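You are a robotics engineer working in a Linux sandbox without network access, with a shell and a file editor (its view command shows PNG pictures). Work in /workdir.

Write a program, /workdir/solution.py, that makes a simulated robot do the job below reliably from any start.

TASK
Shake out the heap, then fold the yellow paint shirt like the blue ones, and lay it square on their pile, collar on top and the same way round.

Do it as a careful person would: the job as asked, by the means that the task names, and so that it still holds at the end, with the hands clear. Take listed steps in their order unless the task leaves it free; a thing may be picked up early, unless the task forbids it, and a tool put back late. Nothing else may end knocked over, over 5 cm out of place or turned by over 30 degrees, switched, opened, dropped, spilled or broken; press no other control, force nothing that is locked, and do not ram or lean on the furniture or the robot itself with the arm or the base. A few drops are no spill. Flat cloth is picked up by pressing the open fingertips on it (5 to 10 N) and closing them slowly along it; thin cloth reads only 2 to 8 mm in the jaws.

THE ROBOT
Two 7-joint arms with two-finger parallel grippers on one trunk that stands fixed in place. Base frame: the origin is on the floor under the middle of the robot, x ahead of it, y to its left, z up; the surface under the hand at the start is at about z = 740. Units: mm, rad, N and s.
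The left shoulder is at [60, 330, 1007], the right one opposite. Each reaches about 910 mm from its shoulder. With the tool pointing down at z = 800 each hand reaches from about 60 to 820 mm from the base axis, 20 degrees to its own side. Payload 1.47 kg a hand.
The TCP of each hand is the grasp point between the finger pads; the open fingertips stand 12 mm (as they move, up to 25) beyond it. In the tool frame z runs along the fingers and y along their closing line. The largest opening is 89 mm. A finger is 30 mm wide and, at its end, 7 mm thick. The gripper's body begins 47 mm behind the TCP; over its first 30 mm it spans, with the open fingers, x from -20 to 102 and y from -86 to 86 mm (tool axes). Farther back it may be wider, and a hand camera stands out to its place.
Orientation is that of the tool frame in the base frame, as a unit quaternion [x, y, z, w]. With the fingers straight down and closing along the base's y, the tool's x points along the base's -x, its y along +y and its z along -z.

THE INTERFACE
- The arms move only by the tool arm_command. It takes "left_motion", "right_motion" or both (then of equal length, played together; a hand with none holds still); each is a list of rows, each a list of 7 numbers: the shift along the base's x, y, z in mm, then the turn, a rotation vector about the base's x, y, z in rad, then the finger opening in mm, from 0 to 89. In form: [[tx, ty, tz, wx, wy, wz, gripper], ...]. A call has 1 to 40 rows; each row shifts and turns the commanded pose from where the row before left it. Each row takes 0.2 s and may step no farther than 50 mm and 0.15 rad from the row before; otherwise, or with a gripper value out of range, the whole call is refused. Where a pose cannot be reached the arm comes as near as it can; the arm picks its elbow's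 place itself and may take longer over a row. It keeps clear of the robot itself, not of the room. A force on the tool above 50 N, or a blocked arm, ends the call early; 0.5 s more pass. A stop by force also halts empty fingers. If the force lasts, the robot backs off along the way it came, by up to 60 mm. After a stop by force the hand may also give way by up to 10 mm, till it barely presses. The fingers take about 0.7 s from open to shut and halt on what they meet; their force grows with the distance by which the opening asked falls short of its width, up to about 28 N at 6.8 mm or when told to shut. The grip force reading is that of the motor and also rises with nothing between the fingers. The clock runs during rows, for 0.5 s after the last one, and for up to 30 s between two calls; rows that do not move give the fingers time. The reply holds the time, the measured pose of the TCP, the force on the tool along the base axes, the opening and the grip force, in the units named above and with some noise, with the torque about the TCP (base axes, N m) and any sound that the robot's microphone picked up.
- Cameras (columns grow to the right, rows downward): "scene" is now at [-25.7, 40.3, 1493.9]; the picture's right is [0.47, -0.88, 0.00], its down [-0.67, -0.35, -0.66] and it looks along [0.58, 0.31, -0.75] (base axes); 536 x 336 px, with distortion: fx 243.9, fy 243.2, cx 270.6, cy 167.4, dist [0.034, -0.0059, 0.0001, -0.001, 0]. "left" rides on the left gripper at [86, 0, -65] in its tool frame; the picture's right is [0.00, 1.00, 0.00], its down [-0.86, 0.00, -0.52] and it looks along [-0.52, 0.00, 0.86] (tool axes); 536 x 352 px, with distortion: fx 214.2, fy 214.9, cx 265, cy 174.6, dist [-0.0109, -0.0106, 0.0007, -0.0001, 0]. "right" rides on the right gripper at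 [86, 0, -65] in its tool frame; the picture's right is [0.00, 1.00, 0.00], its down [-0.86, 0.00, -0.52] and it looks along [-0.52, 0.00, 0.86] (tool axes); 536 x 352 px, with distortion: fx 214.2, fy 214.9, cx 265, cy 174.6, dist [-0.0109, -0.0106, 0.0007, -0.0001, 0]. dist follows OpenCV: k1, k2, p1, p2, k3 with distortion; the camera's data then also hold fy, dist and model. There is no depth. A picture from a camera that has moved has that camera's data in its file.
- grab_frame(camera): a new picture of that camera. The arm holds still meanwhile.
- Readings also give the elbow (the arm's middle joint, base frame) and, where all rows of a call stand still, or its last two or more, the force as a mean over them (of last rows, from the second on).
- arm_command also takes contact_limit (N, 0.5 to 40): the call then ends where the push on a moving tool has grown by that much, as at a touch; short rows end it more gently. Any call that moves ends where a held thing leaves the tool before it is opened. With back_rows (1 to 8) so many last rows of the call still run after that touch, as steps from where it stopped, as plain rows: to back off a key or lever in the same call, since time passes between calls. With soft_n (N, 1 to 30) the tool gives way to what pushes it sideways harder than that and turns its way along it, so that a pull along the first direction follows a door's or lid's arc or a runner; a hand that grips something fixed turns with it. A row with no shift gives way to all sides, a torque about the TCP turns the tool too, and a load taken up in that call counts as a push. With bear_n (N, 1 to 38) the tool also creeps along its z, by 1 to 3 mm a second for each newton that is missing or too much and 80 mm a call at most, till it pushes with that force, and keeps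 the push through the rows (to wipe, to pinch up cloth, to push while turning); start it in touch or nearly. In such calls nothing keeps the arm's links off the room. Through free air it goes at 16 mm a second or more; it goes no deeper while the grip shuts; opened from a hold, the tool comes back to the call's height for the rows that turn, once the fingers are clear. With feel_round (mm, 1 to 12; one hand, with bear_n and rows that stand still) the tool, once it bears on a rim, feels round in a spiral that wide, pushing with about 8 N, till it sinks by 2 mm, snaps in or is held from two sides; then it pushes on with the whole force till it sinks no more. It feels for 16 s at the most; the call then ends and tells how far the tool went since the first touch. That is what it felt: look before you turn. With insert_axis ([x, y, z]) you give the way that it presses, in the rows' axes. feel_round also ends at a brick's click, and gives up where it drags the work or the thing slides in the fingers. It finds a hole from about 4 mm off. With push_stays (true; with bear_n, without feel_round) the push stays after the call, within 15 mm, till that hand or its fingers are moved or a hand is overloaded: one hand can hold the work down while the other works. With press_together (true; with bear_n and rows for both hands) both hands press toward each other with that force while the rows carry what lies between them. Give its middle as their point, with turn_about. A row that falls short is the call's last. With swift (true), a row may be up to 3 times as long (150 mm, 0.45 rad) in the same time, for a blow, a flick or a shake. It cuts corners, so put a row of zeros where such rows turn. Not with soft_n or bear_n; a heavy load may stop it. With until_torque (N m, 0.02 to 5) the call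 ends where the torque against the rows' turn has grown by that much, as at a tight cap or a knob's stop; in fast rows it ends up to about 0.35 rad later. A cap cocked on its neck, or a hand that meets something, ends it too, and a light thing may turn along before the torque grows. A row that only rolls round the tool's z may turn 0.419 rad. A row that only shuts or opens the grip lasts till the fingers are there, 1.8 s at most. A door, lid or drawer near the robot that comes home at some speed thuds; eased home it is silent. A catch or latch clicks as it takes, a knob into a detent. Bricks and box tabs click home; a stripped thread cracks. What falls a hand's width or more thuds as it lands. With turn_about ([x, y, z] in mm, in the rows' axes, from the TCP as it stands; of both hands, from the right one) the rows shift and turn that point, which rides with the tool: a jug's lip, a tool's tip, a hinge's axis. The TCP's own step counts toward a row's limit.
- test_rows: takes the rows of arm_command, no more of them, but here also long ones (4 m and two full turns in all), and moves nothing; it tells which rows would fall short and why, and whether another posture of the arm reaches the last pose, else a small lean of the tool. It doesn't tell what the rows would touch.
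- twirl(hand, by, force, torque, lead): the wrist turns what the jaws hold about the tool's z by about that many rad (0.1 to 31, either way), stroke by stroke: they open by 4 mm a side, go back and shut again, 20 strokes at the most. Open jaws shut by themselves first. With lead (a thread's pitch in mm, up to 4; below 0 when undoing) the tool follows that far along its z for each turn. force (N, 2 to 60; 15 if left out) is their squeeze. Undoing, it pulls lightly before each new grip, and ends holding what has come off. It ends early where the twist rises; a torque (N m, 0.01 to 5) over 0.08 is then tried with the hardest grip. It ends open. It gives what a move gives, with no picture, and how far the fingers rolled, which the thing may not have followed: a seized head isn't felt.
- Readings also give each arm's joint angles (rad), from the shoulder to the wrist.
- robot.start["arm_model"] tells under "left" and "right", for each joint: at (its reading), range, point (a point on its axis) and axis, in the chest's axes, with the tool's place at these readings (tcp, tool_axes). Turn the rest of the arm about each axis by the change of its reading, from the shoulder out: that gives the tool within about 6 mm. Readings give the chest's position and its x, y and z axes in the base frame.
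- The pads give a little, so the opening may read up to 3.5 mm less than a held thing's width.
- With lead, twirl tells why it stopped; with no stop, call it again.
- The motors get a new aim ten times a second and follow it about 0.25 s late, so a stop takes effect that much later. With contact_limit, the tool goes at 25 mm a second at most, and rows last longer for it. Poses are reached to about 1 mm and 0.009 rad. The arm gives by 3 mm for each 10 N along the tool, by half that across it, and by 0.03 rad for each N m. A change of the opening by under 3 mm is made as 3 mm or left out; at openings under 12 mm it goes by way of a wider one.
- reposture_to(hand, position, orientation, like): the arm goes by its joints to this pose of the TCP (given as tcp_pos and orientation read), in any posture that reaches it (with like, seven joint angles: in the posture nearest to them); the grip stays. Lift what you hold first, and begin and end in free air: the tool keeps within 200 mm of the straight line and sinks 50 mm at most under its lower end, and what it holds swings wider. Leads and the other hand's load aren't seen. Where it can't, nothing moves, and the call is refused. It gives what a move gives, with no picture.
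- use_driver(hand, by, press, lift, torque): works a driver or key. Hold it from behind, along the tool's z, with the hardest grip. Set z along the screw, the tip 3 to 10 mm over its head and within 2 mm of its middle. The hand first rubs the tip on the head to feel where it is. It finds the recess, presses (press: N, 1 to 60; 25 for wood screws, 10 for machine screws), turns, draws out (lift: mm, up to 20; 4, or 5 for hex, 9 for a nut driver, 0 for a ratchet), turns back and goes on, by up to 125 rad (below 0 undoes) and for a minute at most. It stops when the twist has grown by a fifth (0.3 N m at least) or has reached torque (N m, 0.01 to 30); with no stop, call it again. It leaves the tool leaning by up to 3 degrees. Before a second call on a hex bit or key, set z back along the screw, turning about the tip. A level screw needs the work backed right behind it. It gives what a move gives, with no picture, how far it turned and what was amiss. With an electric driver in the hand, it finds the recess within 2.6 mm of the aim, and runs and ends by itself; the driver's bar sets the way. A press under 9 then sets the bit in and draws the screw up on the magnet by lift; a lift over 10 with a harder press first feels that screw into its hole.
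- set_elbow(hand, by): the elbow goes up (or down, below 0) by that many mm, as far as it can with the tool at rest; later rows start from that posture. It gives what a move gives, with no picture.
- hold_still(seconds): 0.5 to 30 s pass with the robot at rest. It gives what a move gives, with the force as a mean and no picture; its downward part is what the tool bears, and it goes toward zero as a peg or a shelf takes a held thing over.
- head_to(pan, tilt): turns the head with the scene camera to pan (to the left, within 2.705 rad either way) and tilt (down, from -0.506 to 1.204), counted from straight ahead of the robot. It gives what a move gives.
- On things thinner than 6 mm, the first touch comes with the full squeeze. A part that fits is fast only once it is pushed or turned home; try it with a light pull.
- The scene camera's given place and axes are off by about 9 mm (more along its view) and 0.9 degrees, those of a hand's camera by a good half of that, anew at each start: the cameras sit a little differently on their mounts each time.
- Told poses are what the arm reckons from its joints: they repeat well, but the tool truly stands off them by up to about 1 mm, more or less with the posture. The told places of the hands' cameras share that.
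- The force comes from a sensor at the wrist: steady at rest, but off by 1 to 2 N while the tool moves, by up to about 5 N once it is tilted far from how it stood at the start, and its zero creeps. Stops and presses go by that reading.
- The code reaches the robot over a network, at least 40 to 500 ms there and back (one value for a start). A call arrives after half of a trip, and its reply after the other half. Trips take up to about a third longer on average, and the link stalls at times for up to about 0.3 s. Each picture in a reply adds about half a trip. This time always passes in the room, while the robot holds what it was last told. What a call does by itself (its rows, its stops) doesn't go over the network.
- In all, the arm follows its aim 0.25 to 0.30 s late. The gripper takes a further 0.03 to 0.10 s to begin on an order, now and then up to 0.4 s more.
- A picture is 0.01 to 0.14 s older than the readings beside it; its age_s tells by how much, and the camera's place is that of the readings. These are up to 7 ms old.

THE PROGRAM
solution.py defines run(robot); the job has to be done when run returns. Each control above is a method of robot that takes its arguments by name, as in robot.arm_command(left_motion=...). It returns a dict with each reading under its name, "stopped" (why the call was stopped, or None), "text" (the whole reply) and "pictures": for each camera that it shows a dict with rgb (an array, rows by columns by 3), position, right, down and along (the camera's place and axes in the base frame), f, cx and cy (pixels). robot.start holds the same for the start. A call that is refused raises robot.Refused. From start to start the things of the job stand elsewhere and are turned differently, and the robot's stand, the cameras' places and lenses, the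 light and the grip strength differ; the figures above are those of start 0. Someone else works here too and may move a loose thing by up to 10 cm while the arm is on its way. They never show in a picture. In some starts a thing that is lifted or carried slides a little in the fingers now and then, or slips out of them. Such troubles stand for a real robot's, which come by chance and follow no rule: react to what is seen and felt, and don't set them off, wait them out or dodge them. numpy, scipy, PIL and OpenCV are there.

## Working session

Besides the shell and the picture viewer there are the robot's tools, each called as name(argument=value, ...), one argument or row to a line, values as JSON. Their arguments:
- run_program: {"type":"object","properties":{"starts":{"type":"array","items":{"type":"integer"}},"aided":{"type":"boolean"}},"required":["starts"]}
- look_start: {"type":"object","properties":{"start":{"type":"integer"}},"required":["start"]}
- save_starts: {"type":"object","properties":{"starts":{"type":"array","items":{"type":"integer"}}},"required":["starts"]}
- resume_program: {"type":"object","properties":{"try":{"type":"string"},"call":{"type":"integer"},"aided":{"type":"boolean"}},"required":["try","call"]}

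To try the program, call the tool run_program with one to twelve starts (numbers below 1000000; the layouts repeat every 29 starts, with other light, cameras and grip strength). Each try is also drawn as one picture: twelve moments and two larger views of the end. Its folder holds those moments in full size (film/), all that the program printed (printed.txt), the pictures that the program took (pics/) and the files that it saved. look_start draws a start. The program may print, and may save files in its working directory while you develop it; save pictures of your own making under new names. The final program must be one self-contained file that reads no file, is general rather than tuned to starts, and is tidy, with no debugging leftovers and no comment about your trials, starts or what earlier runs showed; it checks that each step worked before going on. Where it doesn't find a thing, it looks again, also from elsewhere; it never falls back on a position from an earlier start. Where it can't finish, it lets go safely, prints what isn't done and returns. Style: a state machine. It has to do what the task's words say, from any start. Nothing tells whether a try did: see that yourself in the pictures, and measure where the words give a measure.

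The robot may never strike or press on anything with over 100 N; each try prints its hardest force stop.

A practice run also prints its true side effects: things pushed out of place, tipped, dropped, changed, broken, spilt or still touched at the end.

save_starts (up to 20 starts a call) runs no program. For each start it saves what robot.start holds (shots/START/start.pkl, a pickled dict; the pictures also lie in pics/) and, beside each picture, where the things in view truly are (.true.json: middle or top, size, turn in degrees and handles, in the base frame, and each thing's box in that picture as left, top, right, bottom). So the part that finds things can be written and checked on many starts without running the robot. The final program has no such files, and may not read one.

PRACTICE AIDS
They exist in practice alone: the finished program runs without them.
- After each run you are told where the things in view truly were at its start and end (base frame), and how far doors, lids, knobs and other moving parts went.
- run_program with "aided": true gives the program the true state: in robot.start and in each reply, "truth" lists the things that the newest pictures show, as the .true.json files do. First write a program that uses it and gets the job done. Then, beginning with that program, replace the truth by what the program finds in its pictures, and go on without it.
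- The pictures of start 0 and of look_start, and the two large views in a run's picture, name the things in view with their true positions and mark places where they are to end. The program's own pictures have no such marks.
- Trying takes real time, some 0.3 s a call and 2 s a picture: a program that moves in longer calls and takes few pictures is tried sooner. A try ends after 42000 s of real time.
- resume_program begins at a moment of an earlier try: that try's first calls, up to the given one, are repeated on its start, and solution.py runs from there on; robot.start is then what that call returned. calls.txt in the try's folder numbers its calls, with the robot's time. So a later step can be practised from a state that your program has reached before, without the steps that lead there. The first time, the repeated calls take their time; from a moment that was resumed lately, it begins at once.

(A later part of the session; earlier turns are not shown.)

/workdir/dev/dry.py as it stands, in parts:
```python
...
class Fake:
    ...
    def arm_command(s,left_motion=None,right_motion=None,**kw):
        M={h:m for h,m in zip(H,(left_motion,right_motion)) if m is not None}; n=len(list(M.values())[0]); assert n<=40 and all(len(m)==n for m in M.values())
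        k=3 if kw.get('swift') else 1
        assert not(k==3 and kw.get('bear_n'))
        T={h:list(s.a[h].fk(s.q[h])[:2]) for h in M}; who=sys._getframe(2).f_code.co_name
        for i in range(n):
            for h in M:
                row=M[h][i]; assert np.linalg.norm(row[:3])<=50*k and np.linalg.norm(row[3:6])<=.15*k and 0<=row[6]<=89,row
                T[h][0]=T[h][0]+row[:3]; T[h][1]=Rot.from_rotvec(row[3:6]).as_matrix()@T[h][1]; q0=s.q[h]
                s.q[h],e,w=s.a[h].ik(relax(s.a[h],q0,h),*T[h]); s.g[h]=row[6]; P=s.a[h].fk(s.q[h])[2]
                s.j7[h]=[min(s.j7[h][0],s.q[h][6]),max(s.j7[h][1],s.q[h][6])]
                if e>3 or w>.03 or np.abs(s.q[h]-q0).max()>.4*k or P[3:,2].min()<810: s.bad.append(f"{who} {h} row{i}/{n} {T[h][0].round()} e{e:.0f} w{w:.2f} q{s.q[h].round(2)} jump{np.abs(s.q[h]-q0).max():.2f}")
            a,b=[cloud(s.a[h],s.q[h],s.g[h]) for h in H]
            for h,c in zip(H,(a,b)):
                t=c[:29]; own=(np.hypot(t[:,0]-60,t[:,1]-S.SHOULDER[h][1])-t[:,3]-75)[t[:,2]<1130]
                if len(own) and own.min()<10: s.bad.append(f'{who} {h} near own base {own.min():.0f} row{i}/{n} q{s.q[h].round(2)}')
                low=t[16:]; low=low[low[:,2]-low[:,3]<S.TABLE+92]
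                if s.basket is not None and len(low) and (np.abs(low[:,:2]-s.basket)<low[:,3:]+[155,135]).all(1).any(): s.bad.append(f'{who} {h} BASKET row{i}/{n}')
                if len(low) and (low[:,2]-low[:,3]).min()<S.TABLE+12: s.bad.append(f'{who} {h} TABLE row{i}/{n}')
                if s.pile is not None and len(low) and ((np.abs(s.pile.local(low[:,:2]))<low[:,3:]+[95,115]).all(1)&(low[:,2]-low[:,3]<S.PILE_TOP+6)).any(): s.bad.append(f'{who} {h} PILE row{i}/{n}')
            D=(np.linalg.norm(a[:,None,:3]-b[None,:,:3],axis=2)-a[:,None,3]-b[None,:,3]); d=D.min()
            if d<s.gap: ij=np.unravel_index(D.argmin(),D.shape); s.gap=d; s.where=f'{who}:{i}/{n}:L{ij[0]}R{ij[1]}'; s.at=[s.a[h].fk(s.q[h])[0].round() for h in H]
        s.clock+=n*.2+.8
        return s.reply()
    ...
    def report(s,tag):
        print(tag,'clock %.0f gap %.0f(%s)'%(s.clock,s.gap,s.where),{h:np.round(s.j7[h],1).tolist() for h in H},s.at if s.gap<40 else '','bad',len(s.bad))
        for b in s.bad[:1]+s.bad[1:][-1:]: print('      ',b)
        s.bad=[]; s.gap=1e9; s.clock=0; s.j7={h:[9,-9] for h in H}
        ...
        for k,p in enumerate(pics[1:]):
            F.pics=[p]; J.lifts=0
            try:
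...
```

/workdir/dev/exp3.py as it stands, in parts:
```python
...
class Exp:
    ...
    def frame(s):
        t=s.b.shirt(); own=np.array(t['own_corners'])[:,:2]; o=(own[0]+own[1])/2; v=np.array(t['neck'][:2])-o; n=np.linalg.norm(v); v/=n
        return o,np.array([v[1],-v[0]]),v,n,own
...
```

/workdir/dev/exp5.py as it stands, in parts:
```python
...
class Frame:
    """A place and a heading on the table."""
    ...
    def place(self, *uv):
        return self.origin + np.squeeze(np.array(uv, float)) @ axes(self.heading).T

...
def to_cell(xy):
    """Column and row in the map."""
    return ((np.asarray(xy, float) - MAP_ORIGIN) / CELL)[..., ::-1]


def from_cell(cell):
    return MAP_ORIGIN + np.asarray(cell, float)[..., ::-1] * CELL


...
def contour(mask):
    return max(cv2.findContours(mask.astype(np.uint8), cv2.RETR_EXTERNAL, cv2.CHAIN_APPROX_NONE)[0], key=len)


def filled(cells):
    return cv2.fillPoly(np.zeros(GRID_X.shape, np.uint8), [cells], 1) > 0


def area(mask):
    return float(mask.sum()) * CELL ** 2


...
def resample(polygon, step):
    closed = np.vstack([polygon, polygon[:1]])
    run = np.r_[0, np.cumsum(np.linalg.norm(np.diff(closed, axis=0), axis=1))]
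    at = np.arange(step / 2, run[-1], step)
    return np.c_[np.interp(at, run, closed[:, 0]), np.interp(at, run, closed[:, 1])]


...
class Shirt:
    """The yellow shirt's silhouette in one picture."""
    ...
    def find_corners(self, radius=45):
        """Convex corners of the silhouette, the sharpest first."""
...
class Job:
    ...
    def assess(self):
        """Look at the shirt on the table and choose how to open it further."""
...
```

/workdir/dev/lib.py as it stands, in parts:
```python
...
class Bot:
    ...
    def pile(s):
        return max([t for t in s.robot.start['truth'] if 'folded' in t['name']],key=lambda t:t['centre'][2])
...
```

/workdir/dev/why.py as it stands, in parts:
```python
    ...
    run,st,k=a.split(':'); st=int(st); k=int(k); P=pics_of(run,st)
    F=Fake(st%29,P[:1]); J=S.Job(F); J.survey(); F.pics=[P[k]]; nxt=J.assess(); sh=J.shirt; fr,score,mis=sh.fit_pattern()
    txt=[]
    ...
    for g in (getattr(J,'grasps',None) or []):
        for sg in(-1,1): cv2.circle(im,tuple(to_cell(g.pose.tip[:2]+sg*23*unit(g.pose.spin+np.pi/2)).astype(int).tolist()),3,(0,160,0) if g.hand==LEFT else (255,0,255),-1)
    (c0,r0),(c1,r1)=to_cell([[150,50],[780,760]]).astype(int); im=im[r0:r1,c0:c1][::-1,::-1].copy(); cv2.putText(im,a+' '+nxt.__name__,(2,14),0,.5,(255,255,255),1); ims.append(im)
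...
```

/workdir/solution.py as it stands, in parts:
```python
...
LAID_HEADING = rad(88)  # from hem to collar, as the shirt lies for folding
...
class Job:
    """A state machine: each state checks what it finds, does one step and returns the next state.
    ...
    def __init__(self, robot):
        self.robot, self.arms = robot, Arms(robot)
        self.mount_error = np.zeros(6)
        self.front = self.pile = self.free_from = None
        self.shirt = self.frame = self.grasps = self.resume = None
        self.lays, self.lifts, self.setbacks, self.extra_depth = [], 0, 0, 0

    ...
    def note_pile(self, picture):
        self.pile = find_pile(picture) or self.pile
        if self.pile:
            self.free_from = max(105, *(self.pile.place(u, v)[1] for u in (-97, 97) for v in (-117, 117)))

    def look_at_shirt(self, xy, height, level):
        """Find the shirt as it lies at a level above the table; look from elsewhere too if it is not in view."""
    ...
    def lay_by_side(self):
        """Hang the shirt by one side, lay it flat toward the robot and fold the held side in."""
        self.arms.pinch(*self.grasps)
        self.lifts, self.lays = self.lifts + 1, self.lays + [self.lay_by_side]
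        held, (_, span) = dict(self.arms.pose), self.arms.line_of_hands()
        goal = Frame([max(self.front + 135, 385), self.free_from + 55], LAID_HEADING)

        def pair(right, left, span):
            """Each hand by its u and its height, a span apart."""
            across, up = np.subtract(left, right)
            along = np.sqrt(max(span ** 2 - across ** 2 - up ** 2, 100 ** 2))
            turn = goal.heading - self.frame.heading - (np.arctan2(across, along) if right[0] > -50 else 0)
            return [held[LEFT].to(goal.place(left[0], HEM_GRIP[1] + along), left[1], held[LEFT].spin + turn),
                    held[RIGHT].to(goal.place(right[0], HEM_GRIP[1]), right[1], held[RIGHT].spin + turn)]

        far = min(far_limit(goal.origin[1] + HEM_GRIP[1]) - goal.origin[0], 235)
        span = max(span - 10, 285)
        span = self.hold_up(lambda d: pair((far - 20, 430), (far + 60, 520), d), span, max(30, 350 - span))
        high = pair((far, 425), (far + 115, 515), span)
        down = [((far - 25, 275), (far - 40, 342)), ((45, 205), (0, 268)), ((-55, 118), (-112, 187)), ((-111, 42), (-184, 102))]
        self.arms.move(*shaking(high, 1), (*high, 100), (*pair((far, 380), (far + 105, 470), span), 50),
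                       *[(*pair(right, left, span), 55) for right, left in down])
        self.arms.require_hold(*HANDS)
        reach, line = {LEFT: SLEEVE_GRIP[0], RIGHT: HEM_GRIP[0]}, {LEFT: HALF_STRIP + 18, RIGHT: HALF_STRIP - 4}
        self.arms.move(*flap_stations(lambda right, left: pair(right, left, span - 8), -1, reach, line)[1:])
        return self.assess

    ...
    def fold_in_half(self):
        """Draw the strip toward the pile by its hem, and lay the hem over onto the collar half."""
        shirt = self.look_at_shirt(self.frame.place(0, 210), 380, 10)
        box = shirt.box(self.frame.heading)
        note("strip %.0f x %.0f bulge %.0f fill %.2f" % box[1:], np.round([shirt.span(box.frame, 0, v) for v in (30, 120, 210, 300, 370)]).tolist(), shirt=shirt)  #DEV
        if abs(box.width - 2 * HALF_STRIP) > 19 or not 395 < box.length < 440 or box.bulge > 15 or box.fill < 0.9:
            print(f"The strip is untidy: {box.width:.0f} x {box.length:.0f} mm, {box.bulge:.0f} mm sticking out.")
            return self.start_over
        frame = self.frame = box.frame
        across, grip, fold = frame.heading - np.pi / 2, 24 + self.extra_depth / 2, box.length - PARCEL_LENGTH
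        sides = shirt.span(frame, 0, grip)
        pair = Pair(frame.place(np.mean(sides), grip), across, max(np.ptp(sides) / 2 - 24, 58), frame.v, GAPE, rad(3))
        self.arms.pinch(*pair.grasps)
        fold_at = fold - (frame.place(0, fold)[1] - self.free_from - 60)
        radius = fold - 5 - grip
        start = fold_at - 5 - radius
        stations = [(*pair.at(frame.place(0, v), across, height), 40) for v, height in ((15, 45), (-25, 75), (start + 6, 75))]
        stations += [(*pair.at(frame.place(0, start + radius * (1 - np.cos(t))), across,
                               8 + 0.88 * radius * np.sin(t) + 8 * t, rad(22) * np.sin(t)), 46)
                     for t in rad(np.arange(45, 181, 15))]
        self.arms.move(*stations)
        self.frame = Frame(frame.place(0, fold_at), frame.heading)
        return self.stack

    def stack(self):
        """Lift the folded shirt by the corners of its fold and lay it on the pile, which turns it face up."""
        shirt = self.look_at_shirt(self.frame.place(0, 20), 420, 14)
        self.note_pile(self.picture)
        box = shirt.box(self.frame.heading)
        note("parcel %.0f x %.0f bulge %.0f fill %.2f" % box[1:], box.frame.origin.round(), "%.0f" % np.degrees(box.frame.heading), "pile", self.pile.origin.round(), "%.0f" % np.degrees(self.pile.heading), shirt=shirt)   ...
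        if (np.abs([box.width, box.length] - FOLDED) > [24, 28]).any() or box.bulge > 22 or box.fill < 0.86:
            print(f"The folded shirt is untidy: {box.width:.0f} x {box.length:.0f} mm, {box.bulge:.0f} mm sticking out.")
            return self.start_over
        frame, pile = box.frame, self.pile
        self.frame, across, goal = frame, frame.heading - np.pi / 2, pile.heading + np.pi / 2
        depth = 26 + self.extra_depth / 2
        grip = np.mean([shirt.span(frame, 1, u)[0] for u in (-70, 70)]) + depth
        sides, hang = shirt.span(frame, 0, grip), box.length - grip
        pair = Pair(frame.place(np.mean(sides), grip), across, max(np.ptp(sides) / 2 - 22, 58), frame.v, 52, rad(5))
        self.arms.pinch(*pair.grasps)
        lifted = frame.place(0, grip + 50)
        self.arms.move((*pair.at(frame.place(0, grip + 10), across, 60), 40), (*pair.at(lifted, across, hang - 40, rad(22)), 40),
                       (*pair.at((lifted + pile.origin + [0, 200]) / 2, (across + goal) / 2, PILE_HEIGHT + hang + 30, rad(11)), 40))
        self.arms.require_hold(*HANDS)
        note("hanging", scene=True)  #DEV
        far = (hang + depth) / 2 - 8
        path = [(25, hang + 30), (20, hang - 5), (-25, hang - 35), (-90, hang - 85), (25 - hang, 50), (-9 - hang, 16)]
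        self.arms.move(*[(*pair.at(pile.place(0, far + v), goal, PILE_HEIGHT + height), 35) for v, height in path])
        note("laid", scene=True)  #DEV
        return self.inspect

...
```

```bash
cd /workdir/dev && for f in synth.py cal.py one.py tops.py ends.py; do echo "=== $f"; cat $f; done; ls ../runs/008_start3 ../runs/008_start3/pics | head -80
```

```text
=== synth.py
"""End-game dry run on drawn silhouettes, over all layouts."""
from dry import *
import cv2
def shirt_from(poly):
    sh=S.Shirt.__new__(S.Shirt); sh.found=True
    sh.mask=S.filled(np.round(S.to_cell(poly)).astype(np.int32)); sh.area=S.area(sh.mask); sh.print_area=0
    sh.edge=S.resample(S.from_cell(S.contour(sh.mask)[:,0]),4); sh.corners=sh.find_corners(); return sh
STRIP=np.array([(-90,0),(90,0),(93,405),(57,422),(0,412),(-57,422),(-93,405)])
PARCEL=np.array([(-92,0),(92,0),(93,205),(57,222),(0,212),(-57,222),(-93,205)])
def setup(st):
    F=Fake(st,[None]); J=S.Job(F); J.front=F.front; J.pile=F.pile
    J.beside_pile=max(105,*(J.pile.place(u,v)[1] for u in(-97,97) for v in(-117,117)))
    S.find_pile=lambda p: None
    def look(xy,height,level=0):
        J.picture=J.look(xy,height); J.shirt=shirt_from(J.poly()); return J.shirt
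    J.look_at_shirt=look
    return F,J
if __name__=='__main__':
  for end in map(int,sys.argv[1].split(',')):
    S.V['end']=end
    for st in map(int,sys.argv[2:]):
        F,J=setup(st); J.frame=S.Frame([max(J.front+135,385),J.beside_pile+45],np.radians(90))
        J.poly=lambda: J.frame.place(STRIP); J.look([400,400],400); F.bad=[]; F.gap=1e9
        nxt=J.fold_in_half()
        J.poly=lambda: J.frame.place(PARCEL if end!=4 else PARCEL*[1,-1]+[0,222])
        while nxt!=J.check: nxt=nxt()
        J.look(J.pile.origin,380); F.report(f'V{end} {st}')
=== cal.py
import sys,glob,json,pickle,time; sys.path[:0]=['/workdir/dev','/workdir']
import numpy as np, cv2
from geo import load_pic
import solution as S
from solution import *
from scipy.optimize import least_squares
def camera_axes(picture): return np.array([picture[k] for k in ("right","down","along")],float)
def remounted(picture, error):
    A=camera_axes(picture); right,down,along=Rotation.from_rotvec(error[3:]).as_matrix().T@A
    return {**picture,"position":picture["position"]+error[:3]@A,"right":right,"down":down,"along":along}
def matched_marks(first, second, front):
    views=[TopView(p,TABLE) for p in (first,second)]
    marks=[]; bare=GRID_X>front+20
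    for view in views:
        colour=np.log(view.rgb+20.0).astype(np.float32)
        marks.append(cv2.GaussianBlur(colour,(0,0),1.2)-cv2.GaussianBlur(colour,(0,0),6))
        bare&=view.seen&morph(np.abs(np.log(view.light+1e-3))<0.4,cv2.MORPH_CLOSE,14)&~morph(view.yellow|view.blue,cv2.MORPH_OPEN,10)
    bare=cv2.erode(bare.astype(np.uint8),disc(22),borderValue=0); bare[:30]=bare[-30:]=0; bare[:,:30]=bare[:,-30:]=0
    found=cv2.goodFeaturesToTrack(np.linalg.norm(marks[1],axis=-1),120,0.01,8,mask=bare,blockSize=5)
    pairs=[]
    for col,row in ([] if found is None else found[:,0].astype(int)):
        fit=cv2.matchTemplate(marks[0][row-28:row+29,col-28:col+29],marks[1][row-10:row+11,col-10:col+11],cv2.TM_CCOEFF_NORMED)
        _,peak,_,at=cv2.minMaxLoc(cv2.resize(fit,None,fx=5,fy=5,interpolation=cv2.INTER_CUBIC))
        if peak>0.65: pairs.append(from_cell([np.array([col,row])+(np.array(at)-2)/5-18,(col,row)]))
    return np.array(pairs).reshape(-1,2,2)
SPREAD=np.r_[[3.0]*3,[rad(0.3)]*3]
def mount_error(pictures,pairs):
    def on_table(picture,xy,error):
        true=remounted(picture,error)
        ray=(np.c_[xy,np.full(len(xy),TABLE)]-picture["position"])@camera_axes(picture).T@camera_axes(true)
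        return true["position"][:2]+ray[:,:2]*(TABLE-true["position"][2])/ray[:,2:]
    gaps=lambda e: on_table(pictures[0],pairs[:,0],e*SPREAD)-on_table(pictures[1],pairs[:,1],e*SPREAD)
    e=np.zeros(6)
    for w in (15,6,3,1.5,1.5):
        weight=1/np.sqrt(1+(np.linalg.norm(gaps(e),axis=1)/w)**4)
        e=least_squares(lambda e: np.r_[(gaps(e)*weight[:,None]).ravel()/2,e],e).x
    return e*SPREAD,np.linalg.norm(gaps(e),axis=1)
def truth_pile(st):
    th=sum([json.load(open(f'/workdir/shots/{st}/pics/000_{c}.true.json'))['things'] for c in('scene','left','right')],[])
    P={round(t['centre'][2]):t for t in th if 'folded' in t['name']}; return P[max(P)]
if __name__=='__main__':
  for run in sys.argv[1:]:
   for d in sorted(glob.glob(f'/workdir/runs/{run}_start*')):
    st=int(d.split('start')[-1]); fs=sorted(glob.glob(d+'/pics/*left.png')); P=[load_pic(f) for f in fs]
    t=time.time(); front=find_front_edge(P[1]); pairs=matched_marks(P[0],P[1],front)
    e,res=mount_error(P[:2],pairs); t=time.time()-t
    T=truth_pile(st%29); out=[]
    for p in (P[1],remounted(P[1],e)):
        pile=find_pile(p); out.append((pile.origin-T['centre'][:2]).round().tolist()+[round(np.degrees(pile.heading)-T['yaw']-90,1)] if pile else None)
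    ce=[[],[]]
    for k,f in enumerate(sorted(glob.glob(d+'/truth_*.pkl'))):
        tr=pickle.load(open(f,'rb'))
        if tr['lies_open']<0.68: continue
        for i,p in enumerate((P[k+2],remounted(P[k+2],e))):
            sh=Shirt(p)
            for c in tr['own_corners'][:2]:
                if c[2]<746:
                    near=min(sh.corners,key=lambda q:length(q.place-c[:2]))
                    if length(near.place-c[:2])<25: ce[i].append(near.place-c[:2])
    print(st,'n',len(pairs),'in',(res<2).sum(),'e',e[:3].round(1),np.degrees(e[3:]).round(2),'pile',*out,'corner',*[np.mean(c,0).round() if c else '' for c in ce],len(ce[1]),'%.1fs'%t)
=== one.py
from dry import *
run,st,k=sys.argv[1],int(sys.argv[2]),int(sys.argv[3])
pics=[load_pic(f) for f in sorted(glob.glob(f'/workdir/runs/{run}_start{st}/pics/*left.png'))[1:]]
F=Fake(st%29,pics[:1]); J=S.Job(F); J.survey(); F.pics=[pics[k-1]]
nxt=J.assess(); print(nxt.__name__,'heading',np.degrees(J.frame.heading).round())
mv=J.arms.move
def move(*st,**o):
    for *ps,step in st[-1:]: print('  ',[(p.hand[0],p.tip.round().tolist(),round(np.degrees(p.spin)),np.degrees(p.lean).round().tolist()) for p in ps])
    F.gap=1e9; mv(*st,**o); print('      gap %.0f %s'%(F.gap,F.where),[a.tolist() for a in F.at])
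J.arms.move=move; nxt()
=== tops.py
import sys,glob,cv2,numpy as np
rows=[]
sc=float(sys.argv[1]); N=int(sys.argv[2])
for d in sys.argv[3:]:
    fs=sorted(glob.glob(d+'/top_*.png'))[:N]; ims=[]
    for f in fs:
        im=cv2.resize(cv2.imread(f),None,fx=sc,fy=sc,interpolation=cv2.INTER_AREA); cv2.putText(im,d.split('start')[-1]+':'+f.split('top_')[-1][:-4],(2,12),0,.45,(255,255,255),1); ims.append(im)
    if not ims: continue
    ims+=[np.zeros_like(ims[0])]*(N-len(ims)); rows.append(np.hstack(ims))
cv2.imwrite('/workdir/dev/v.png',np.vstack(rows))
=== ends.py
import sys,glob,cv2,pickle,numpy as np
sys.path[:0]=['/workdir/dev']
from geo import load_pic
rows=[]
for d in sys.argv[1:]:
    L=sorted(glob.glob(d+'/pics/*left.png'))[-1]; Sn=sorted(glob.glob(d+'/pics/*scene.png'))
    im=cv2.imread(L); hsv=cv2.cvtColor(im,cv2.COLOR_BGR2HSV); m=((hsv[...,0]>18)&(hsv[...,0]<35)&(hsv[...,1]>120)).astype(np.uint8)
    def crop(f,R):
        im=cv2.imread(f); hsv=cv2.cvtColor(im,cv2.COLOR_BGR2HSV); m=cv2.morphologyEx(((hsv[...,0]>20)&(hsv[...,0]<35)&(hsv[...,1]>120)).astype(np.uint8),cv2.MORPH_OPEN,np.ones((5,5)))
        ys,xs=np.nonzero(m); c=(float(np.median(xs)),float(np.median(ys))) if len(xs) else (200,150)
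        return cv2.resize(cv2.getRectSubPix(im,(2*R,2*R),c),(400,400),interpolation=cv2.INTER_CUBIC)
    rows.append(np.hstack([crop(f,75) for f in Sn[-3:-1]]+[crop(Sn[-1],55),crop(L,90)]))
cv2.imwrite('/workdir/dev/v.png',np.vstack(rows))
../runs/008_start3:
calls.txt
detail.txt
film
film.png
pics
printed.txt
scene_012.png
scene_020.png
scene_028.png
scene_036.png
scene_053.png
scene_055.png
scene_058.png
solution.py
top_01.png
top_02.png
top_03.png
top_04.png
top_05.png
top_06.png
top_07.png
top_08.png
truth_01.pkl
truth_02.pkl
truth_03.pkl
truth_04.pkl
truth_05.pkl
truth_06.pkl
truth_07.pkl
truth_08.pkl

../runs/008_start3/pics:
000_left.json
000_left.png
000_right.json
000_right.png
000_scene.json
000_scene.png
002_left.json
002_left.png
011_left.json
011_left.png
018_scene.json
018_scene.png
022_left.json
022_left.png
029_scene.json
029_scene.png
033_left.json
033_left.png
040_scene.json
040_scene.png
044_left.json
044_left.png
051_scene.json
051_scene.png
055_left.json
055_left.png
062_left.json
062_left.png
068_left.json
068_left.png
073_scene.json
073_scene.png
075_scene.json
075_scene.png
077_left.json
077_left.png
078_scene.json
078_scene.png
```

```bash
cd /workdir/dev && sed -i 's/S.PILE_TOP+6/S.TABLE+S.PILE_HEIGHT+6/; s/J.lifts=0/J.lifts=1/' dry.py && sed -i 's/g.hand==LEFT/g.pose.hand==LEFT/; s/F.pics=\[P\[k\]\]; nxt/F.pics=[P[k]]; J.lifts=1; nxt/' why.py && time python3 dry.py 008 3 7 13 2>&1 | tail -60
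```

```text
3 first clock 8 gap 300(look:0/10:L31R22) {'left': [0.1, 2.3], 'right': [-2.0, -0.5]}  bad 0
3:2 lay_by_ends clock 16 gap 143(pinch:4/7:L30R28) {'left': [-0.3, 1.4], 'right': [-0.6, -0.1]}  bad 0
3:3 lay_by_ends clock 16 gap 174(pinch:3/6:L30R28) {'left': [-0.3, 1.0], 'right': [-0.4, 0.3]}  bad 0
3:4 lay_by_side clock 21 gap 66(pinch:7/9:L25R22) {'left': [-0.3, 1.3], 'right': [-0.6, 0.2]}  bad 0
3:5 lay_by_side clock 21 gap 119(pinch:4/9:L25R22) {'left': [-0.3, 1.3], 'right': [-0.8, -0.2]}  bad 0
3:6 fold_far_side clock 11 gap 120(fold_far_side:6/10:L24R22) {'left': [-0.3, 1.3], 'right': [-0.8, -0.4]}  bad 0
3:7 lay_by_ends clock 17 gap 123(look:0/11:L24R22) {'left': [-0.3, 1.1], 'right': [-0.7, 0.2]}  bad 0
3:8 shake_out clock 8 gap 204(look:2/10:L29R28) {'left': [-0.3, 1.0], 'right': [-0.4, 0.2]}  bad 0
3:9 shake_out clock 3 gap 295(look:3/9:L43R22) {'left': [-0.2, 1.0], 'right': [-0.5, -0.4]}  bad 0
7 first clock 8 gap 305(look:0/10:L12R21) {'left': [-1.5, 2.2], 'right': [-2.1, -0.5]}  bad 0
7:2 lay_by_ends clock 17 gap 169(hold_up:5/6:L31R22) {'left': [-1.5, 1.5], 'right': [-0.7, -0.3]}  bad 0
7:3 lay_by_ends clock 17 gap 190(look:2/11:L29R28) {'left': [-0.5, 1.1], 'right': [-0.7, 0.5]}  bad 0
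7:4 lay_by_side clock 20 gap 110(hold_up:0/6:L31R28) {'left': [-0.5, 1.1], 'right': [-0.6, 0.5]}  bad 0
7:5 fold_far_side clock 11 gap 110(fold_far_side:9/10:L24R22) {'left': [-0.5, 1.2], 'right': [-0.8, -0.3]}  bad 6
       pinch right BASKET row6/7
       pinch right BASKET row4/9
7:6 lay_by_ends clock 18 gap 110(look:0/11:L24R22) {'left': [-0.4, 1.6], 'right': [-1.4, -0.3]}  bad 0
7:7 shake_out clock 8 gap 190(look:2/11:L29R28) {'left': [-0.7, 0.9], 'right': [-0.4, -0.3]}  bad 0
7:8 shake_out clock 3 gap 331(look:3/9:L42R22) {'left': [-0.7, -0.4], 'right': [-0.5, -0.4]}  bad 0
13 first clock 8 gap 255(look:0/10:L12R15) {'left': [0.1, 2.4], 'right': [-2.2, -0.5]}  bad 0
13:2 lay_by_ends clock 17 gap 209(pinch:4/7:L30R28) {'left': [-0.3, 1.2], 'right': [-0.9, -0.4]}  bad 0
13:3 lay_by_side clock 21 gap 15(hold_up:0/8:L31R28) {'left': [-0.3, 1.2], 'right': [-0.7, 0.7]} [array([543., 281., 881.]), array([311., 225., 881.])] bad 0
13:4 lay_by_side clock 20 gap 93(hold_up:0/6:L31R28) {'left': [-0.3, 1.2], 'right': [-0.7, -0.2]}  bad 0
13:5 fold_far_side clock 11 gap 125(fold_far_side:4/10:L24R22) {'left': [-0.3, 1.3], 'right': [-0.6, -0.3]}  bad 0
13:6 lay_by_ends clock 17 gap 129(look:1/11:L24R22) {'left': [-0.3, 1.6], 'right': [-1.2, -0.3]}  bad 0
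13:7 shake_out clock 8 gap 237(look:2/11:L29R28) {'left': [-0.6, 1.0], 'right': [-0.5, -0.3]}  bad 0
13:8 shake_out clock 3 gap 294(look:3/9:L42R22) {'left': [-0.6, -0.2], 'right': [-0.5, -0.4]}  bad 0
real	0m18.972s
user	0m18.427s
sys	0m0.438s
```

```bash
cd /workdir/dev && cat > synth.py <<'EOF'
"""End-game dry run on drawn silhouettes, over all layouts."""
from dry import *
import cv2
class View: pass
def shirt_from(poly):
    sh=S.Shirt.__new__(S.Shirt); sh.found=True
    sh.mask=S.filled(np.round(S.to_cell(poly)).astype(np.int32)); sh.area=S.area(sh.mask); sh.ink=sh.mask&False
    sh.view=View(); sh.view.blue=sh.ink
    sh.edge=S.resample(S.from_cell(S.contour(sh.mask)[:,0]),4); sh.corners=sh.find_corners(); return sh
FLAP=np.array([(-92,0),(145,0),(159,252),(200,237),(253,318),(135,383),(57,428),(30,419),(0,416),(-30,419),(-57,428),(-92,405)])
STRIP=np.array([(-90,0),(90,0),(93,405),(57,422),(0,412),(-57,422),(-93,405)])
PARCEL=np.array([(-92,0),(92,0),(93,205),(57,222),(0,212),(-57,222),(-93,205)])
def setup(st):
    F=Fake(st,[None]); J=S.Job(F); J.front=F.front; J.pile=F.pile
    S.find_pile=lambda p: None; S.remounted=lambda p,e: p
    J.note_pile(None)
    def look(xy,height,level=0):
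        J.picture=J.look(xy,height); J.shirt=shirt_from(J.poly()); return J.shirt
    J.look_at_shirt=look
    return F,J
if __name__=='__main__':
    for st in map(int,sys.argv[1:]):
        F,J=setup(st); g=S.Frame([max(J.front+135,385),J.free_from+45],np.radians(89))
        J.poly=lambda: g.place(FLAP); J.look([400,400],400); F.bad=[]; F.gap=1e9; J.shirt=shirt_from(J.poly()); J.lifts=1
        nxt=J.assess(); nxt=nxt()
        J.poly=lambda: J.frame.place(STRIP); nxt=nxt()
        J.poly=lambda: J.frame.place(PARCEL); nxt=nxt()
        J.look(J.pile.origin,380); F.report(f'{st} {nxt.__name__}')
EOF
python3 synth.py $(seq 0 28) 2>&1 | cut -c1-230 | tail -70
```

```text
0 inspect clock 44 gap 17(pinch:2/6:L14R22) {'left': [-0.2, 2.2], 'right': [-2.1, 1.9]} [array([428., 204., 957.]), array([321., 109., 920.])] bad 0
1 inspect clock 44 gap 17(stack:3/20:L24R22) {'left': [-0.4, 2.4], 'right': [-2.1, 1.9]} [array([ 446.,  261., 1032.]), array([ 414.,  122., 1031.])] bad 0
2 inspect clock 44 gap 13(pinch:2/6:L14R22) {'left': [-0.1, 2.2], 'right': [-2.1, 2.0]} [array([428., 168., 957.]), array([321.,  82., 920.])] bad 0
3 inspect clock 44 gap 21(stack:4/21:L24R22) {'left': [-0.2, 2.3], 'right': [-2.0, 1.8]} [array([ 562.,  219., 1034.]), array([ 512.,   82., 1032.])] bad 0
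4 inspect clock 44 gap 14(pinch:2/6:L14R22) {'left': [-0.1, 2.2], 'right': [-2.2, 2.0]} [array([428., 180., 957.]), array([321.,  91., 920.])] bad 8
       pinch right BASKET row6/7
       pinch right BASKET row6/9
5 inspect clock 44 gap 15(pinch:2/6:L14R22) {'left': [-0.1, 2.3], 'right': [-2.0, 1.9]} [array([428., 188., 957.]), array([321.,  97., 920.])] bad 0
6 inspect clock 44 gap 13(pinch:2/6:L14R22) {'left': [-0.1, 2.6], 'right': [-2.2, 2.0]} [array([428., 168., 957.]), array([321.,  82., 920.])] bad 0
7 inspect clock 44 gap 22(stack:4/21:L24R22) {'left': [-0.4, 2.2], 'right': [-2.1, 1.9]} [array([ 464.,  249., 1032.]), array([ 411.,  113., 1031.])] bad 0
8 inspect clock 44 gap 19(stack:4/21:L24R22) {'left': [-0.3, 2.3], 'right': [-2.0, 1.9]} [array([ 485.,  234., 1034.]), array([ 447.,   94., 1032.])] bad 0
9 inspect clock 44 gap 23(look:4/10:L30R28) {'left': [-0.1, 2.2], 'right': [-2.0, 1.7]} [array([562., 328., 929.]), array([411., 260., 928.])] bad 0
10 inspect clock 44 gap 14(pinch:2/6:L14R22) {'left': [-0.2, 2.2], 'right': [-2.1, 2.0]} [array([428., 180., 957.]), array([321.,  91., 920.])] bad 26
       pinch right BASKET row6/7
       pinch left BASKET row3/9
11 inspect clock 44 gap 19(stack:4/21:L24R22) {'left': [-0.1, 2.4], 'right': [-2.1, 1.8]} [array([ 536.,  179., 1032.]), array([ 499.,   40., 1031.])] bad 0
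12 inspect clock 44 gap 16(stack:3/20:L24R22) {'left': [-0.3, 2.6], 'right': [-2.1, 1.9]} [array([ 445.,  236., 1034.]), array([ 421.,   97., 1033.])] bad 8
       pinch right BASKET row6/7
       pinch right BASKET row6/9
13 inspect clock 44 gap 17(pinch:2/6:L14R22) {'left': [-0.2, 2.4], 'right': [-2.2, 1.9]} [array([428., 208., 957.]), array([321., 112., 920.])] bad 0
14 inspect clock 45 gap 22(stack:4/22:L24R22) {'left': [-0.5, 2.2], 'right': [-2.1, 1.8]} [array([ 509.,  293., 1032.]), array([ 450.,  158., 1031.])] bad 0
15 inspect clock 44 gap 17(pinch:2/6:L14R22) {'left': [-0.2, 2.2], 'right': [-2.1, 1.9]} [array([427., 206., 957.]), array([321., 110., 920.])] bad 0
16 inspect clock 44 gap 18(stack:4/22:L24R22) {'left': [-0.1, 2.4], 'right': [-2.2, 1.8]} [array([ 533.,  130., 1032.]), array([ 497.,   -9., 1031.])] bad 0
17 inspect clock 45 gap 18(stack:4/21:L24R22) {'left': [-0.4, 2.3], 'right': [-2.0, 1.8]} [array([ 452.,  272., 1034.]), array([ 421.,  131., 1032.])] bad 0
18 inspect clock 44 gap 21(pinch:2/6:L14R22) {'left': [-0.3, 2.3], 'right': [-2.2, 1.9]} [array([428., 234., 957.]), array([321., 131., 920.])] bad 0
19 inspect clock 44 gap 23(stack:4/22:L24R22) {'left': [-0.2, 2.1], 'right': [-2.1, 1.8]} [array([ 556.,  138., 1032.]), array([ 488.,    7., 1031.])] bad 0
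20 inspect clock 44 gap 13(pinch:2/6:L14R22) {'left': [-0.2, 2.2], 'right': [-2.1, 2.0]} [array([428., 168., 957.]), array([321.,  82., 920.])] bad 0
21 inspect clock 44 gap 20(stack:4/22:L24R22) {'left': [-0.2, 2.1], 'right': [-2.2, 1.8]} [array([ 555.,  162., 1032.]), array([ 506.,   26., 1031.])] bad 0
22 inspect clock 44 gap 13(pinch:2/6:L14R22) {'left': [-0.0, 2.4], 'right': [-2.1, 2.0]} [array([428., 168., 957.]), array([321.,  82., 920.])] bad 8
       pinch right BASKET row6/7
       pinch right BASKET row6/9
23 inspect clock 45 gap 16(stack:4/21:L24R22) {'left': [-0.5, 2.2], 'right': [-2.1, 1.8]} [array([ 492.,  277., 1032.]), array([ 471.,  136., 1031.])] bad 0
24 inspect clock 44 gap 13(pinch:2/6:L14R22) {'left': [-0.1, 2.5], 'right': [-2.2, 2.0]} [array([428., 168., 957.]), array([321.,  82., 920.])] bad 0
25 inspect clock 44 gap 13(pinch:2/6:L14R22) {'left': [-0.2, 2.3], 'right': [-2.1, 2.0]} [array([428., 168., 957.]), array([321.,  82., 920.])] bad 0
26 inspect clock 45 gap 15(stack:3/20:L24R22) {'left': [-0.5, 2.5], 'right': [-2.1, 1.8]} [array([ 445.,  289., 1032.]), array([ 424.,  150., 1031.])] bad 0
27 inspect clock 44 gap 21(stack:4/21:L24R22) {'left': [-0.3, 2.1], 'right': [-2.1, 1.9]} [array([ 487.,  236., 1032.]), array([ 438.,   98., 1031.])] bad 0
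28 inspect clock 44 gap 13(pinch:2/6:L14R22) {'left': [-0.1, 2.4], 'right': [-2.0, 2.0]} [array([428., 168., 957.]), array([321.,  82., 920.])] bad 0
```

```bash
cd /workdir/dev && cat > /tmp/b.py <<'EOF'
import json,sys
for st in range(29):
    th=sum([json.load(open(f'/workdir/shots/{st}/pics/000_{c}.true.json'))['things'] for c in('scene','left','right')],[])
    B=[t for t in th if 'basket' in t['name']]
    c=[t for t in th if 'yellow' in t['name']][0]['centre']
    P=max([t for t in th if 'folded' in t['name']],key=lambda t:t['centre'][2])
    print(st,250+round((c[0]-525)/50)*50,round((c[1]-420)/50)*50,(B[0]['centre'],B[0].get('size'),B[0].get('yaw')) if B else None,P['centre'][:2],P['yaw'])
print({t['name'] for t in th})
EOF
python3 /tmp/b.py
```

```text
0 250 0 ([741.0, 3.0, 782.0], [300.0, 230.0, 85.0], -178.0) [397.0, 31.0] -97.0
1 200 -50 None [361.0, 66.0] -78.0
2 250 -50 None [393.0, -2.0] -88.0
3 300 -50 None [474.0, 57.0] -91.0
4 200 0 ([690.0, -5.0, 782.0], [300.0, 230.0, 85.0], -180.0) [370.0, 17.0] -92.0
5 250 0 None [407.0, 17.0] -84.0
6 200 -100 ([690.0, -105.0, 782.0], [300.0, 230.0, 85.0], 180.0) [351.0, -77.0] -84.0
7 200 0 ([695.0, 27.0, 782.0], [300.0, 230.0, 85.0], 179.0) [361.0, 88.0] -92.0
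8 250 0 None [397.0, 61.0] -85.0
9 350 -50 None [513.0, -38.0] -98.0
10 200 0 None [382.0, 15.0] -87.0
11 300 -50 None [449.0, 5.0] -84.0
12 200 0 ([689.0, 40.0, 782.0], [300.0, 230.0, 85.0], -179.0) [365.0, 35.0] -74.0
13 250 0 ([740.0, -5.0, 782.0], [300.0, 230.0, 85.0], -180.0) [418.0, 31.0] -99.0
14 250 0 None [425.0, 120.0] -92.0
15 250 0 None [422.0, 42.0] -87.0
16 300 -100 None [457.0, -79.0] -80.0
17 200 0 ([686.0, 6.0, 782.0], [300.0, 230.0, 85.0], -180.0) [360.0, 92.0] -81.0
18 250 0 ([743.0, 9.0, 782.0], [300.0, 230.0, 85.0], -179.0) [418.0, 61.0] -97.0
19 300 -50 None [466.0, -38.0] -97.0
20 250 -50 None [412.0, -4.0] -86.0
21 300 -50 ([787.0, -30.0, 782.0], [300.0, 230.0, 85.0], -179.0) [477.0, -24.0] -87.0
22 200 -50 None [349.0, -25.0] -97.0
23 250 0 None [419.0, 89.0] -76.0
24 200 -100 ([698.0, -69.0, 782.0], [300.0, 230.0, 85.0], 179.0) [355.0, -112.0] -88.0
25 200 -50 ([690.0, -55.0, 782.0], [300.0, 230.0, 85.0], -180.0) [351.0, -27.0] -92.0
26 200 0 ([697.0, 10.0, 782.0], [300.0, 230.0, 85.0], 179.0) [369.0, 85.0] -72.0
27 250 0 ([736.0, 32.0, 782.0], [300.0, 230.0, 85.0], 180.0) [393.0, 72.0] -90.0
28 250 -100 None [385.0, -84.0] -89.0
{'pin block', 'guide peg', 'thick pin', 'thin pin', 'folded paint shirt', 'yellow paint shirt'}
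```

```bash
cd /workdir/dev && cat > /tmp/v.py <<'EOF'
import sys,glob,cv2,numpy as np
sys.path[:0]=['/workdir/dev','/workdir']
from geo import *
ims=[]
for st in (4,7,17,24):
    f=sorted(glob.glob(f'/workdir/runs/008_start{st}/pics/*left.png'))[1]
    ims.append(cv2.imread(f))
cv2.imwrite('/workdir/dev/v.png',np.vstack([np.hstack(ims[:2]),np.hstack(ims[2:])]))
EOF
python3 /tmp/v.py; grep -h -i "side effect\|pushed\|basket" ../runs/008_start{4,7,17}/printed.txt | head
```

```text
(no output)
```

View /workdir/dev/v.png

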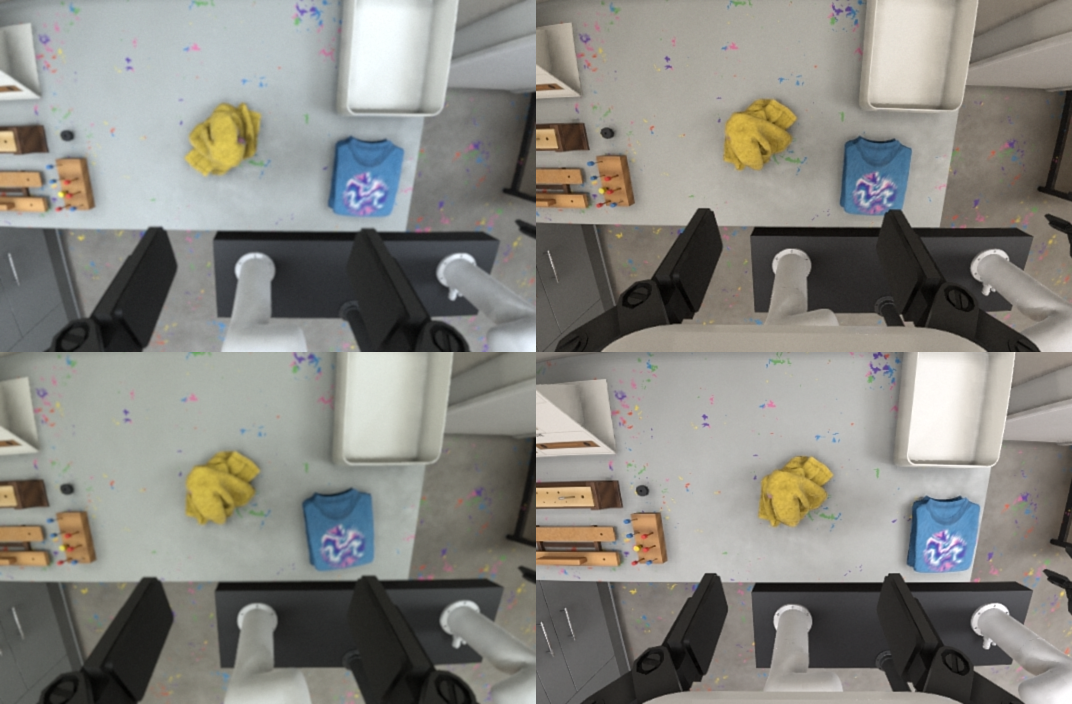

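```bash
cd /workdir && python3 - <<'EOF'
s=open('solution.py').read()
s=s.replace("""        self.front = self.pile = self.free_from = None
""","""        self.front = self.pile = self.free_from = self.fold_from = None
""")
s=s.replace("""            self.free_from = max(105, *(self.pile.place(u, v)[1] for u in (-97, 97) for v in (-117, 117)))
""","""            pile_side = max(self.pile.place(u, v)[1] for u in (-97, 97) for v in (-117, 117))
            self.free_from = max(pile_side, 105)  # the y from which the table is free for the cloth
            self.fold_from = max(pile_side, 140) + 58  # and for the wrists, beside the basket behind the pile
""")
s=s.replace("goal = Frame([max(self.front + 135, 385), self.free_from + 55], LAID_HEADING)","goal = Frame([max(self.front + 135, 385), self.fold_from], LAID_HEADING)")
s=s.replace("fold_at = fold - (frame.place(0, fold)[1] - self.free_from - 60)","fold_at = self.fold_from - frame.origin[1]")
s=s.replace("shirt = self.look_at_shirt(self.frame.place(0, 20), 420, 14)","shirt = self.look_at_shirt(self.frame.place(40, 20), 420, 14)")
open('solution.py','w').write(s)
EOF
sed -i 's/J.free_from+45\]/J.fold_from-10]/' dev/synth.py; cd dev; python3 synth.py 2 4 6 10 12 14 22 24 2>&1 | cut -c1-200; for s in 3 7 13 11 0; do echo "== $s"; grep '^##' ../runs/008_start$s/detail.txt | cut -c1-130 | tail -12; done
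```

```text
2 inspect clock 44 gap 20(stack:4/22:L24R22) {'left': [-0.2, 2.2], 'right': [-2.1, 1.9]} [array([ 481.,  185., 1034.]), array([ 430.,   49., 1033.])] bad 0
4 inspect clock 44 gap 22(stack:4/21:L24R22) {'left': [-0.2, 2.2], 'right': [-2.2, 1.9]} [array([ 471.,  183., 1034.]), array([ 419.,   46., 1033.])] bad 0
6 inspect clock 44 gap 19(stack:4/22:L24R22) {'left': [-0.2, 2.6], 'right': [-2.2, 1.9]} [array([ 446.,  134., 1034.]), array([ 402.,   -3., 1033.])] bad 0
10 inspect clock 44 gap 20(stack:4/21:L24R22) {'left': [-0.2, 2.2], 'right': [-2.1, 1.9]} [array([ 476.,  188., 1034.]), array([ 433.,   49., 1033.])] bad 8
       pinch right BASKET row6/7
       pinch right BASKET row6/9
12 inspect clock 44 gap 16(stack:3/20:L24R22) {'left': [-0.3, 2.6], 'right': [-2.1, 1.9]} [array([ 445.,  235., 1034.]), array([ 420.,   96., 1033.])] bad 8
       pinch right BASKET row6/7
       pinch right BASKET row6/9
14 inspect clock 45 gap 21(stack:4/22:L24R22) {'left': [-0.5, 2.2], 'right': [-2.1, 1.8]} [array([ 509.,  291., 1034.]), array([ 451.,  158., 1033.])] bad 0
22 inspect clock 44 gap 23(stack:4/22:L24R22) {'left': [-0.2, 2.4], 'right': [-2.1, 1.9]} [array([ 456.,  156., 1034.]), array([ 388.,   24., 1033.])] bad 0
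24 inspect clock 44 gap 21(stack:5/23:L24R22) {'left': [-0.2, 2.5], 'right': [-2.2, 1.9]} [array([ 455.,   91., 1034.]), array([ 410.,  -47., 1034.])] bad 0
== 3
##  assess
##  shares [1. 1. 1. 1.] near [72. 82. 85. 87. 91.]
## <5> score 0.50 area 101708 print 0 heading 89
##  fold_far_side
##  fold_in_half
## <6> strip 178 x 412 [[-87.0, 89.0], [-90.0, 92.0], [-90.0, 88.0], [-90.0, 91.0], [-90.0, 91.0]]
##  stack
## <7> parcel 178 x 212 [422. 232.] 90 pile [474.  64.] 0
##  hanging
##  laid
##  check
## <8> stacked 182 x 222 off [-4.  2.] turn 1
== 7
##  assess
##  shares [1.   1.   0.92 1.  ] near [ 96.  97.  98. 100. 107.]
## <4> score 0.55 area 110804 print 0 heading 89
##  fold_far_side
##  fold_in_half
## <5> strip 182 x 416 [[-92.0, 90.0], [-92.0, 92.0], [-90.0, 92.0], [-90.0, 92.0], [-97.0, 91.0]]
##  stack
## <6> parcel 187 x 214 [389. 270.] 92 pile [367.  92.] -3
##  hanging
##  laid
##  check
## <7> stacked 192 x 215 off [ 7. 12.] turn -1
== 13
##  assess
##  shares [1. 1. 1. 1.] near [ 79.  86.  91.  97. 102.]
## <4> score 0.56 area 108420 print 0 heading 87
##  fold_far_side
##  fold_in_half
## <5> strip 172 x 422 [[-83.0, 83.0], [-86.0, 84.0], [-86.0, 89.0], [-89.0, 89.0], [-90.0, 90.0]]
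##  stack
## <6> parcel 176 x 209 [389. 238.] 88 pile [414.  40.] -9
##  hanging
##  laid
##  check
## <7> stacked 179 x 218 off [1. 2.] turn -4
== 11
## <5> score 0.52 area 104288 print 0 heading 88
##  fold_far_side
##  fold_in_half
## <6> strip 180 x 410 [[-85.0, 89.0], [-91.0, 89.0], [-90.0, 88.0], [-94.0, 96.0], [-97.0, 95.0]]
##  turn_parcel
## <7> parcel 188 x 212 [443. 194.] 87 pile [454.  14.] 5
##  stack
## <8> parcel 187 x 210 [625. 274.] 158 pile [458.  15.] 5
##  hanging
##  laid
##  check
## <9> stacked 189 x 205 off [-1.  5.] turn 2
== 0
## <5> score 0.45 area 100728 print 0 heading 85
##  fold_far_side
##  fold_in_half
## <6> strip 172 x 406 [[-84.0, 86.0], [-87.0, 86.0], [-87.0, 87.0], [-90.0, 90.0], [-92.0, 94.0]]
##  turn_parcel
## <7> parcel 179 x 214 [381. 382.] 87 pile [395.  41.] -7
##  stack
## <8> parcel 177 x 215 [554. 311.] 166 pile [398.  39.] -7
##  hanging
##  laid
##  check
## <9> stacked 164 x 284 off [-39.  -1.] turn -45
```

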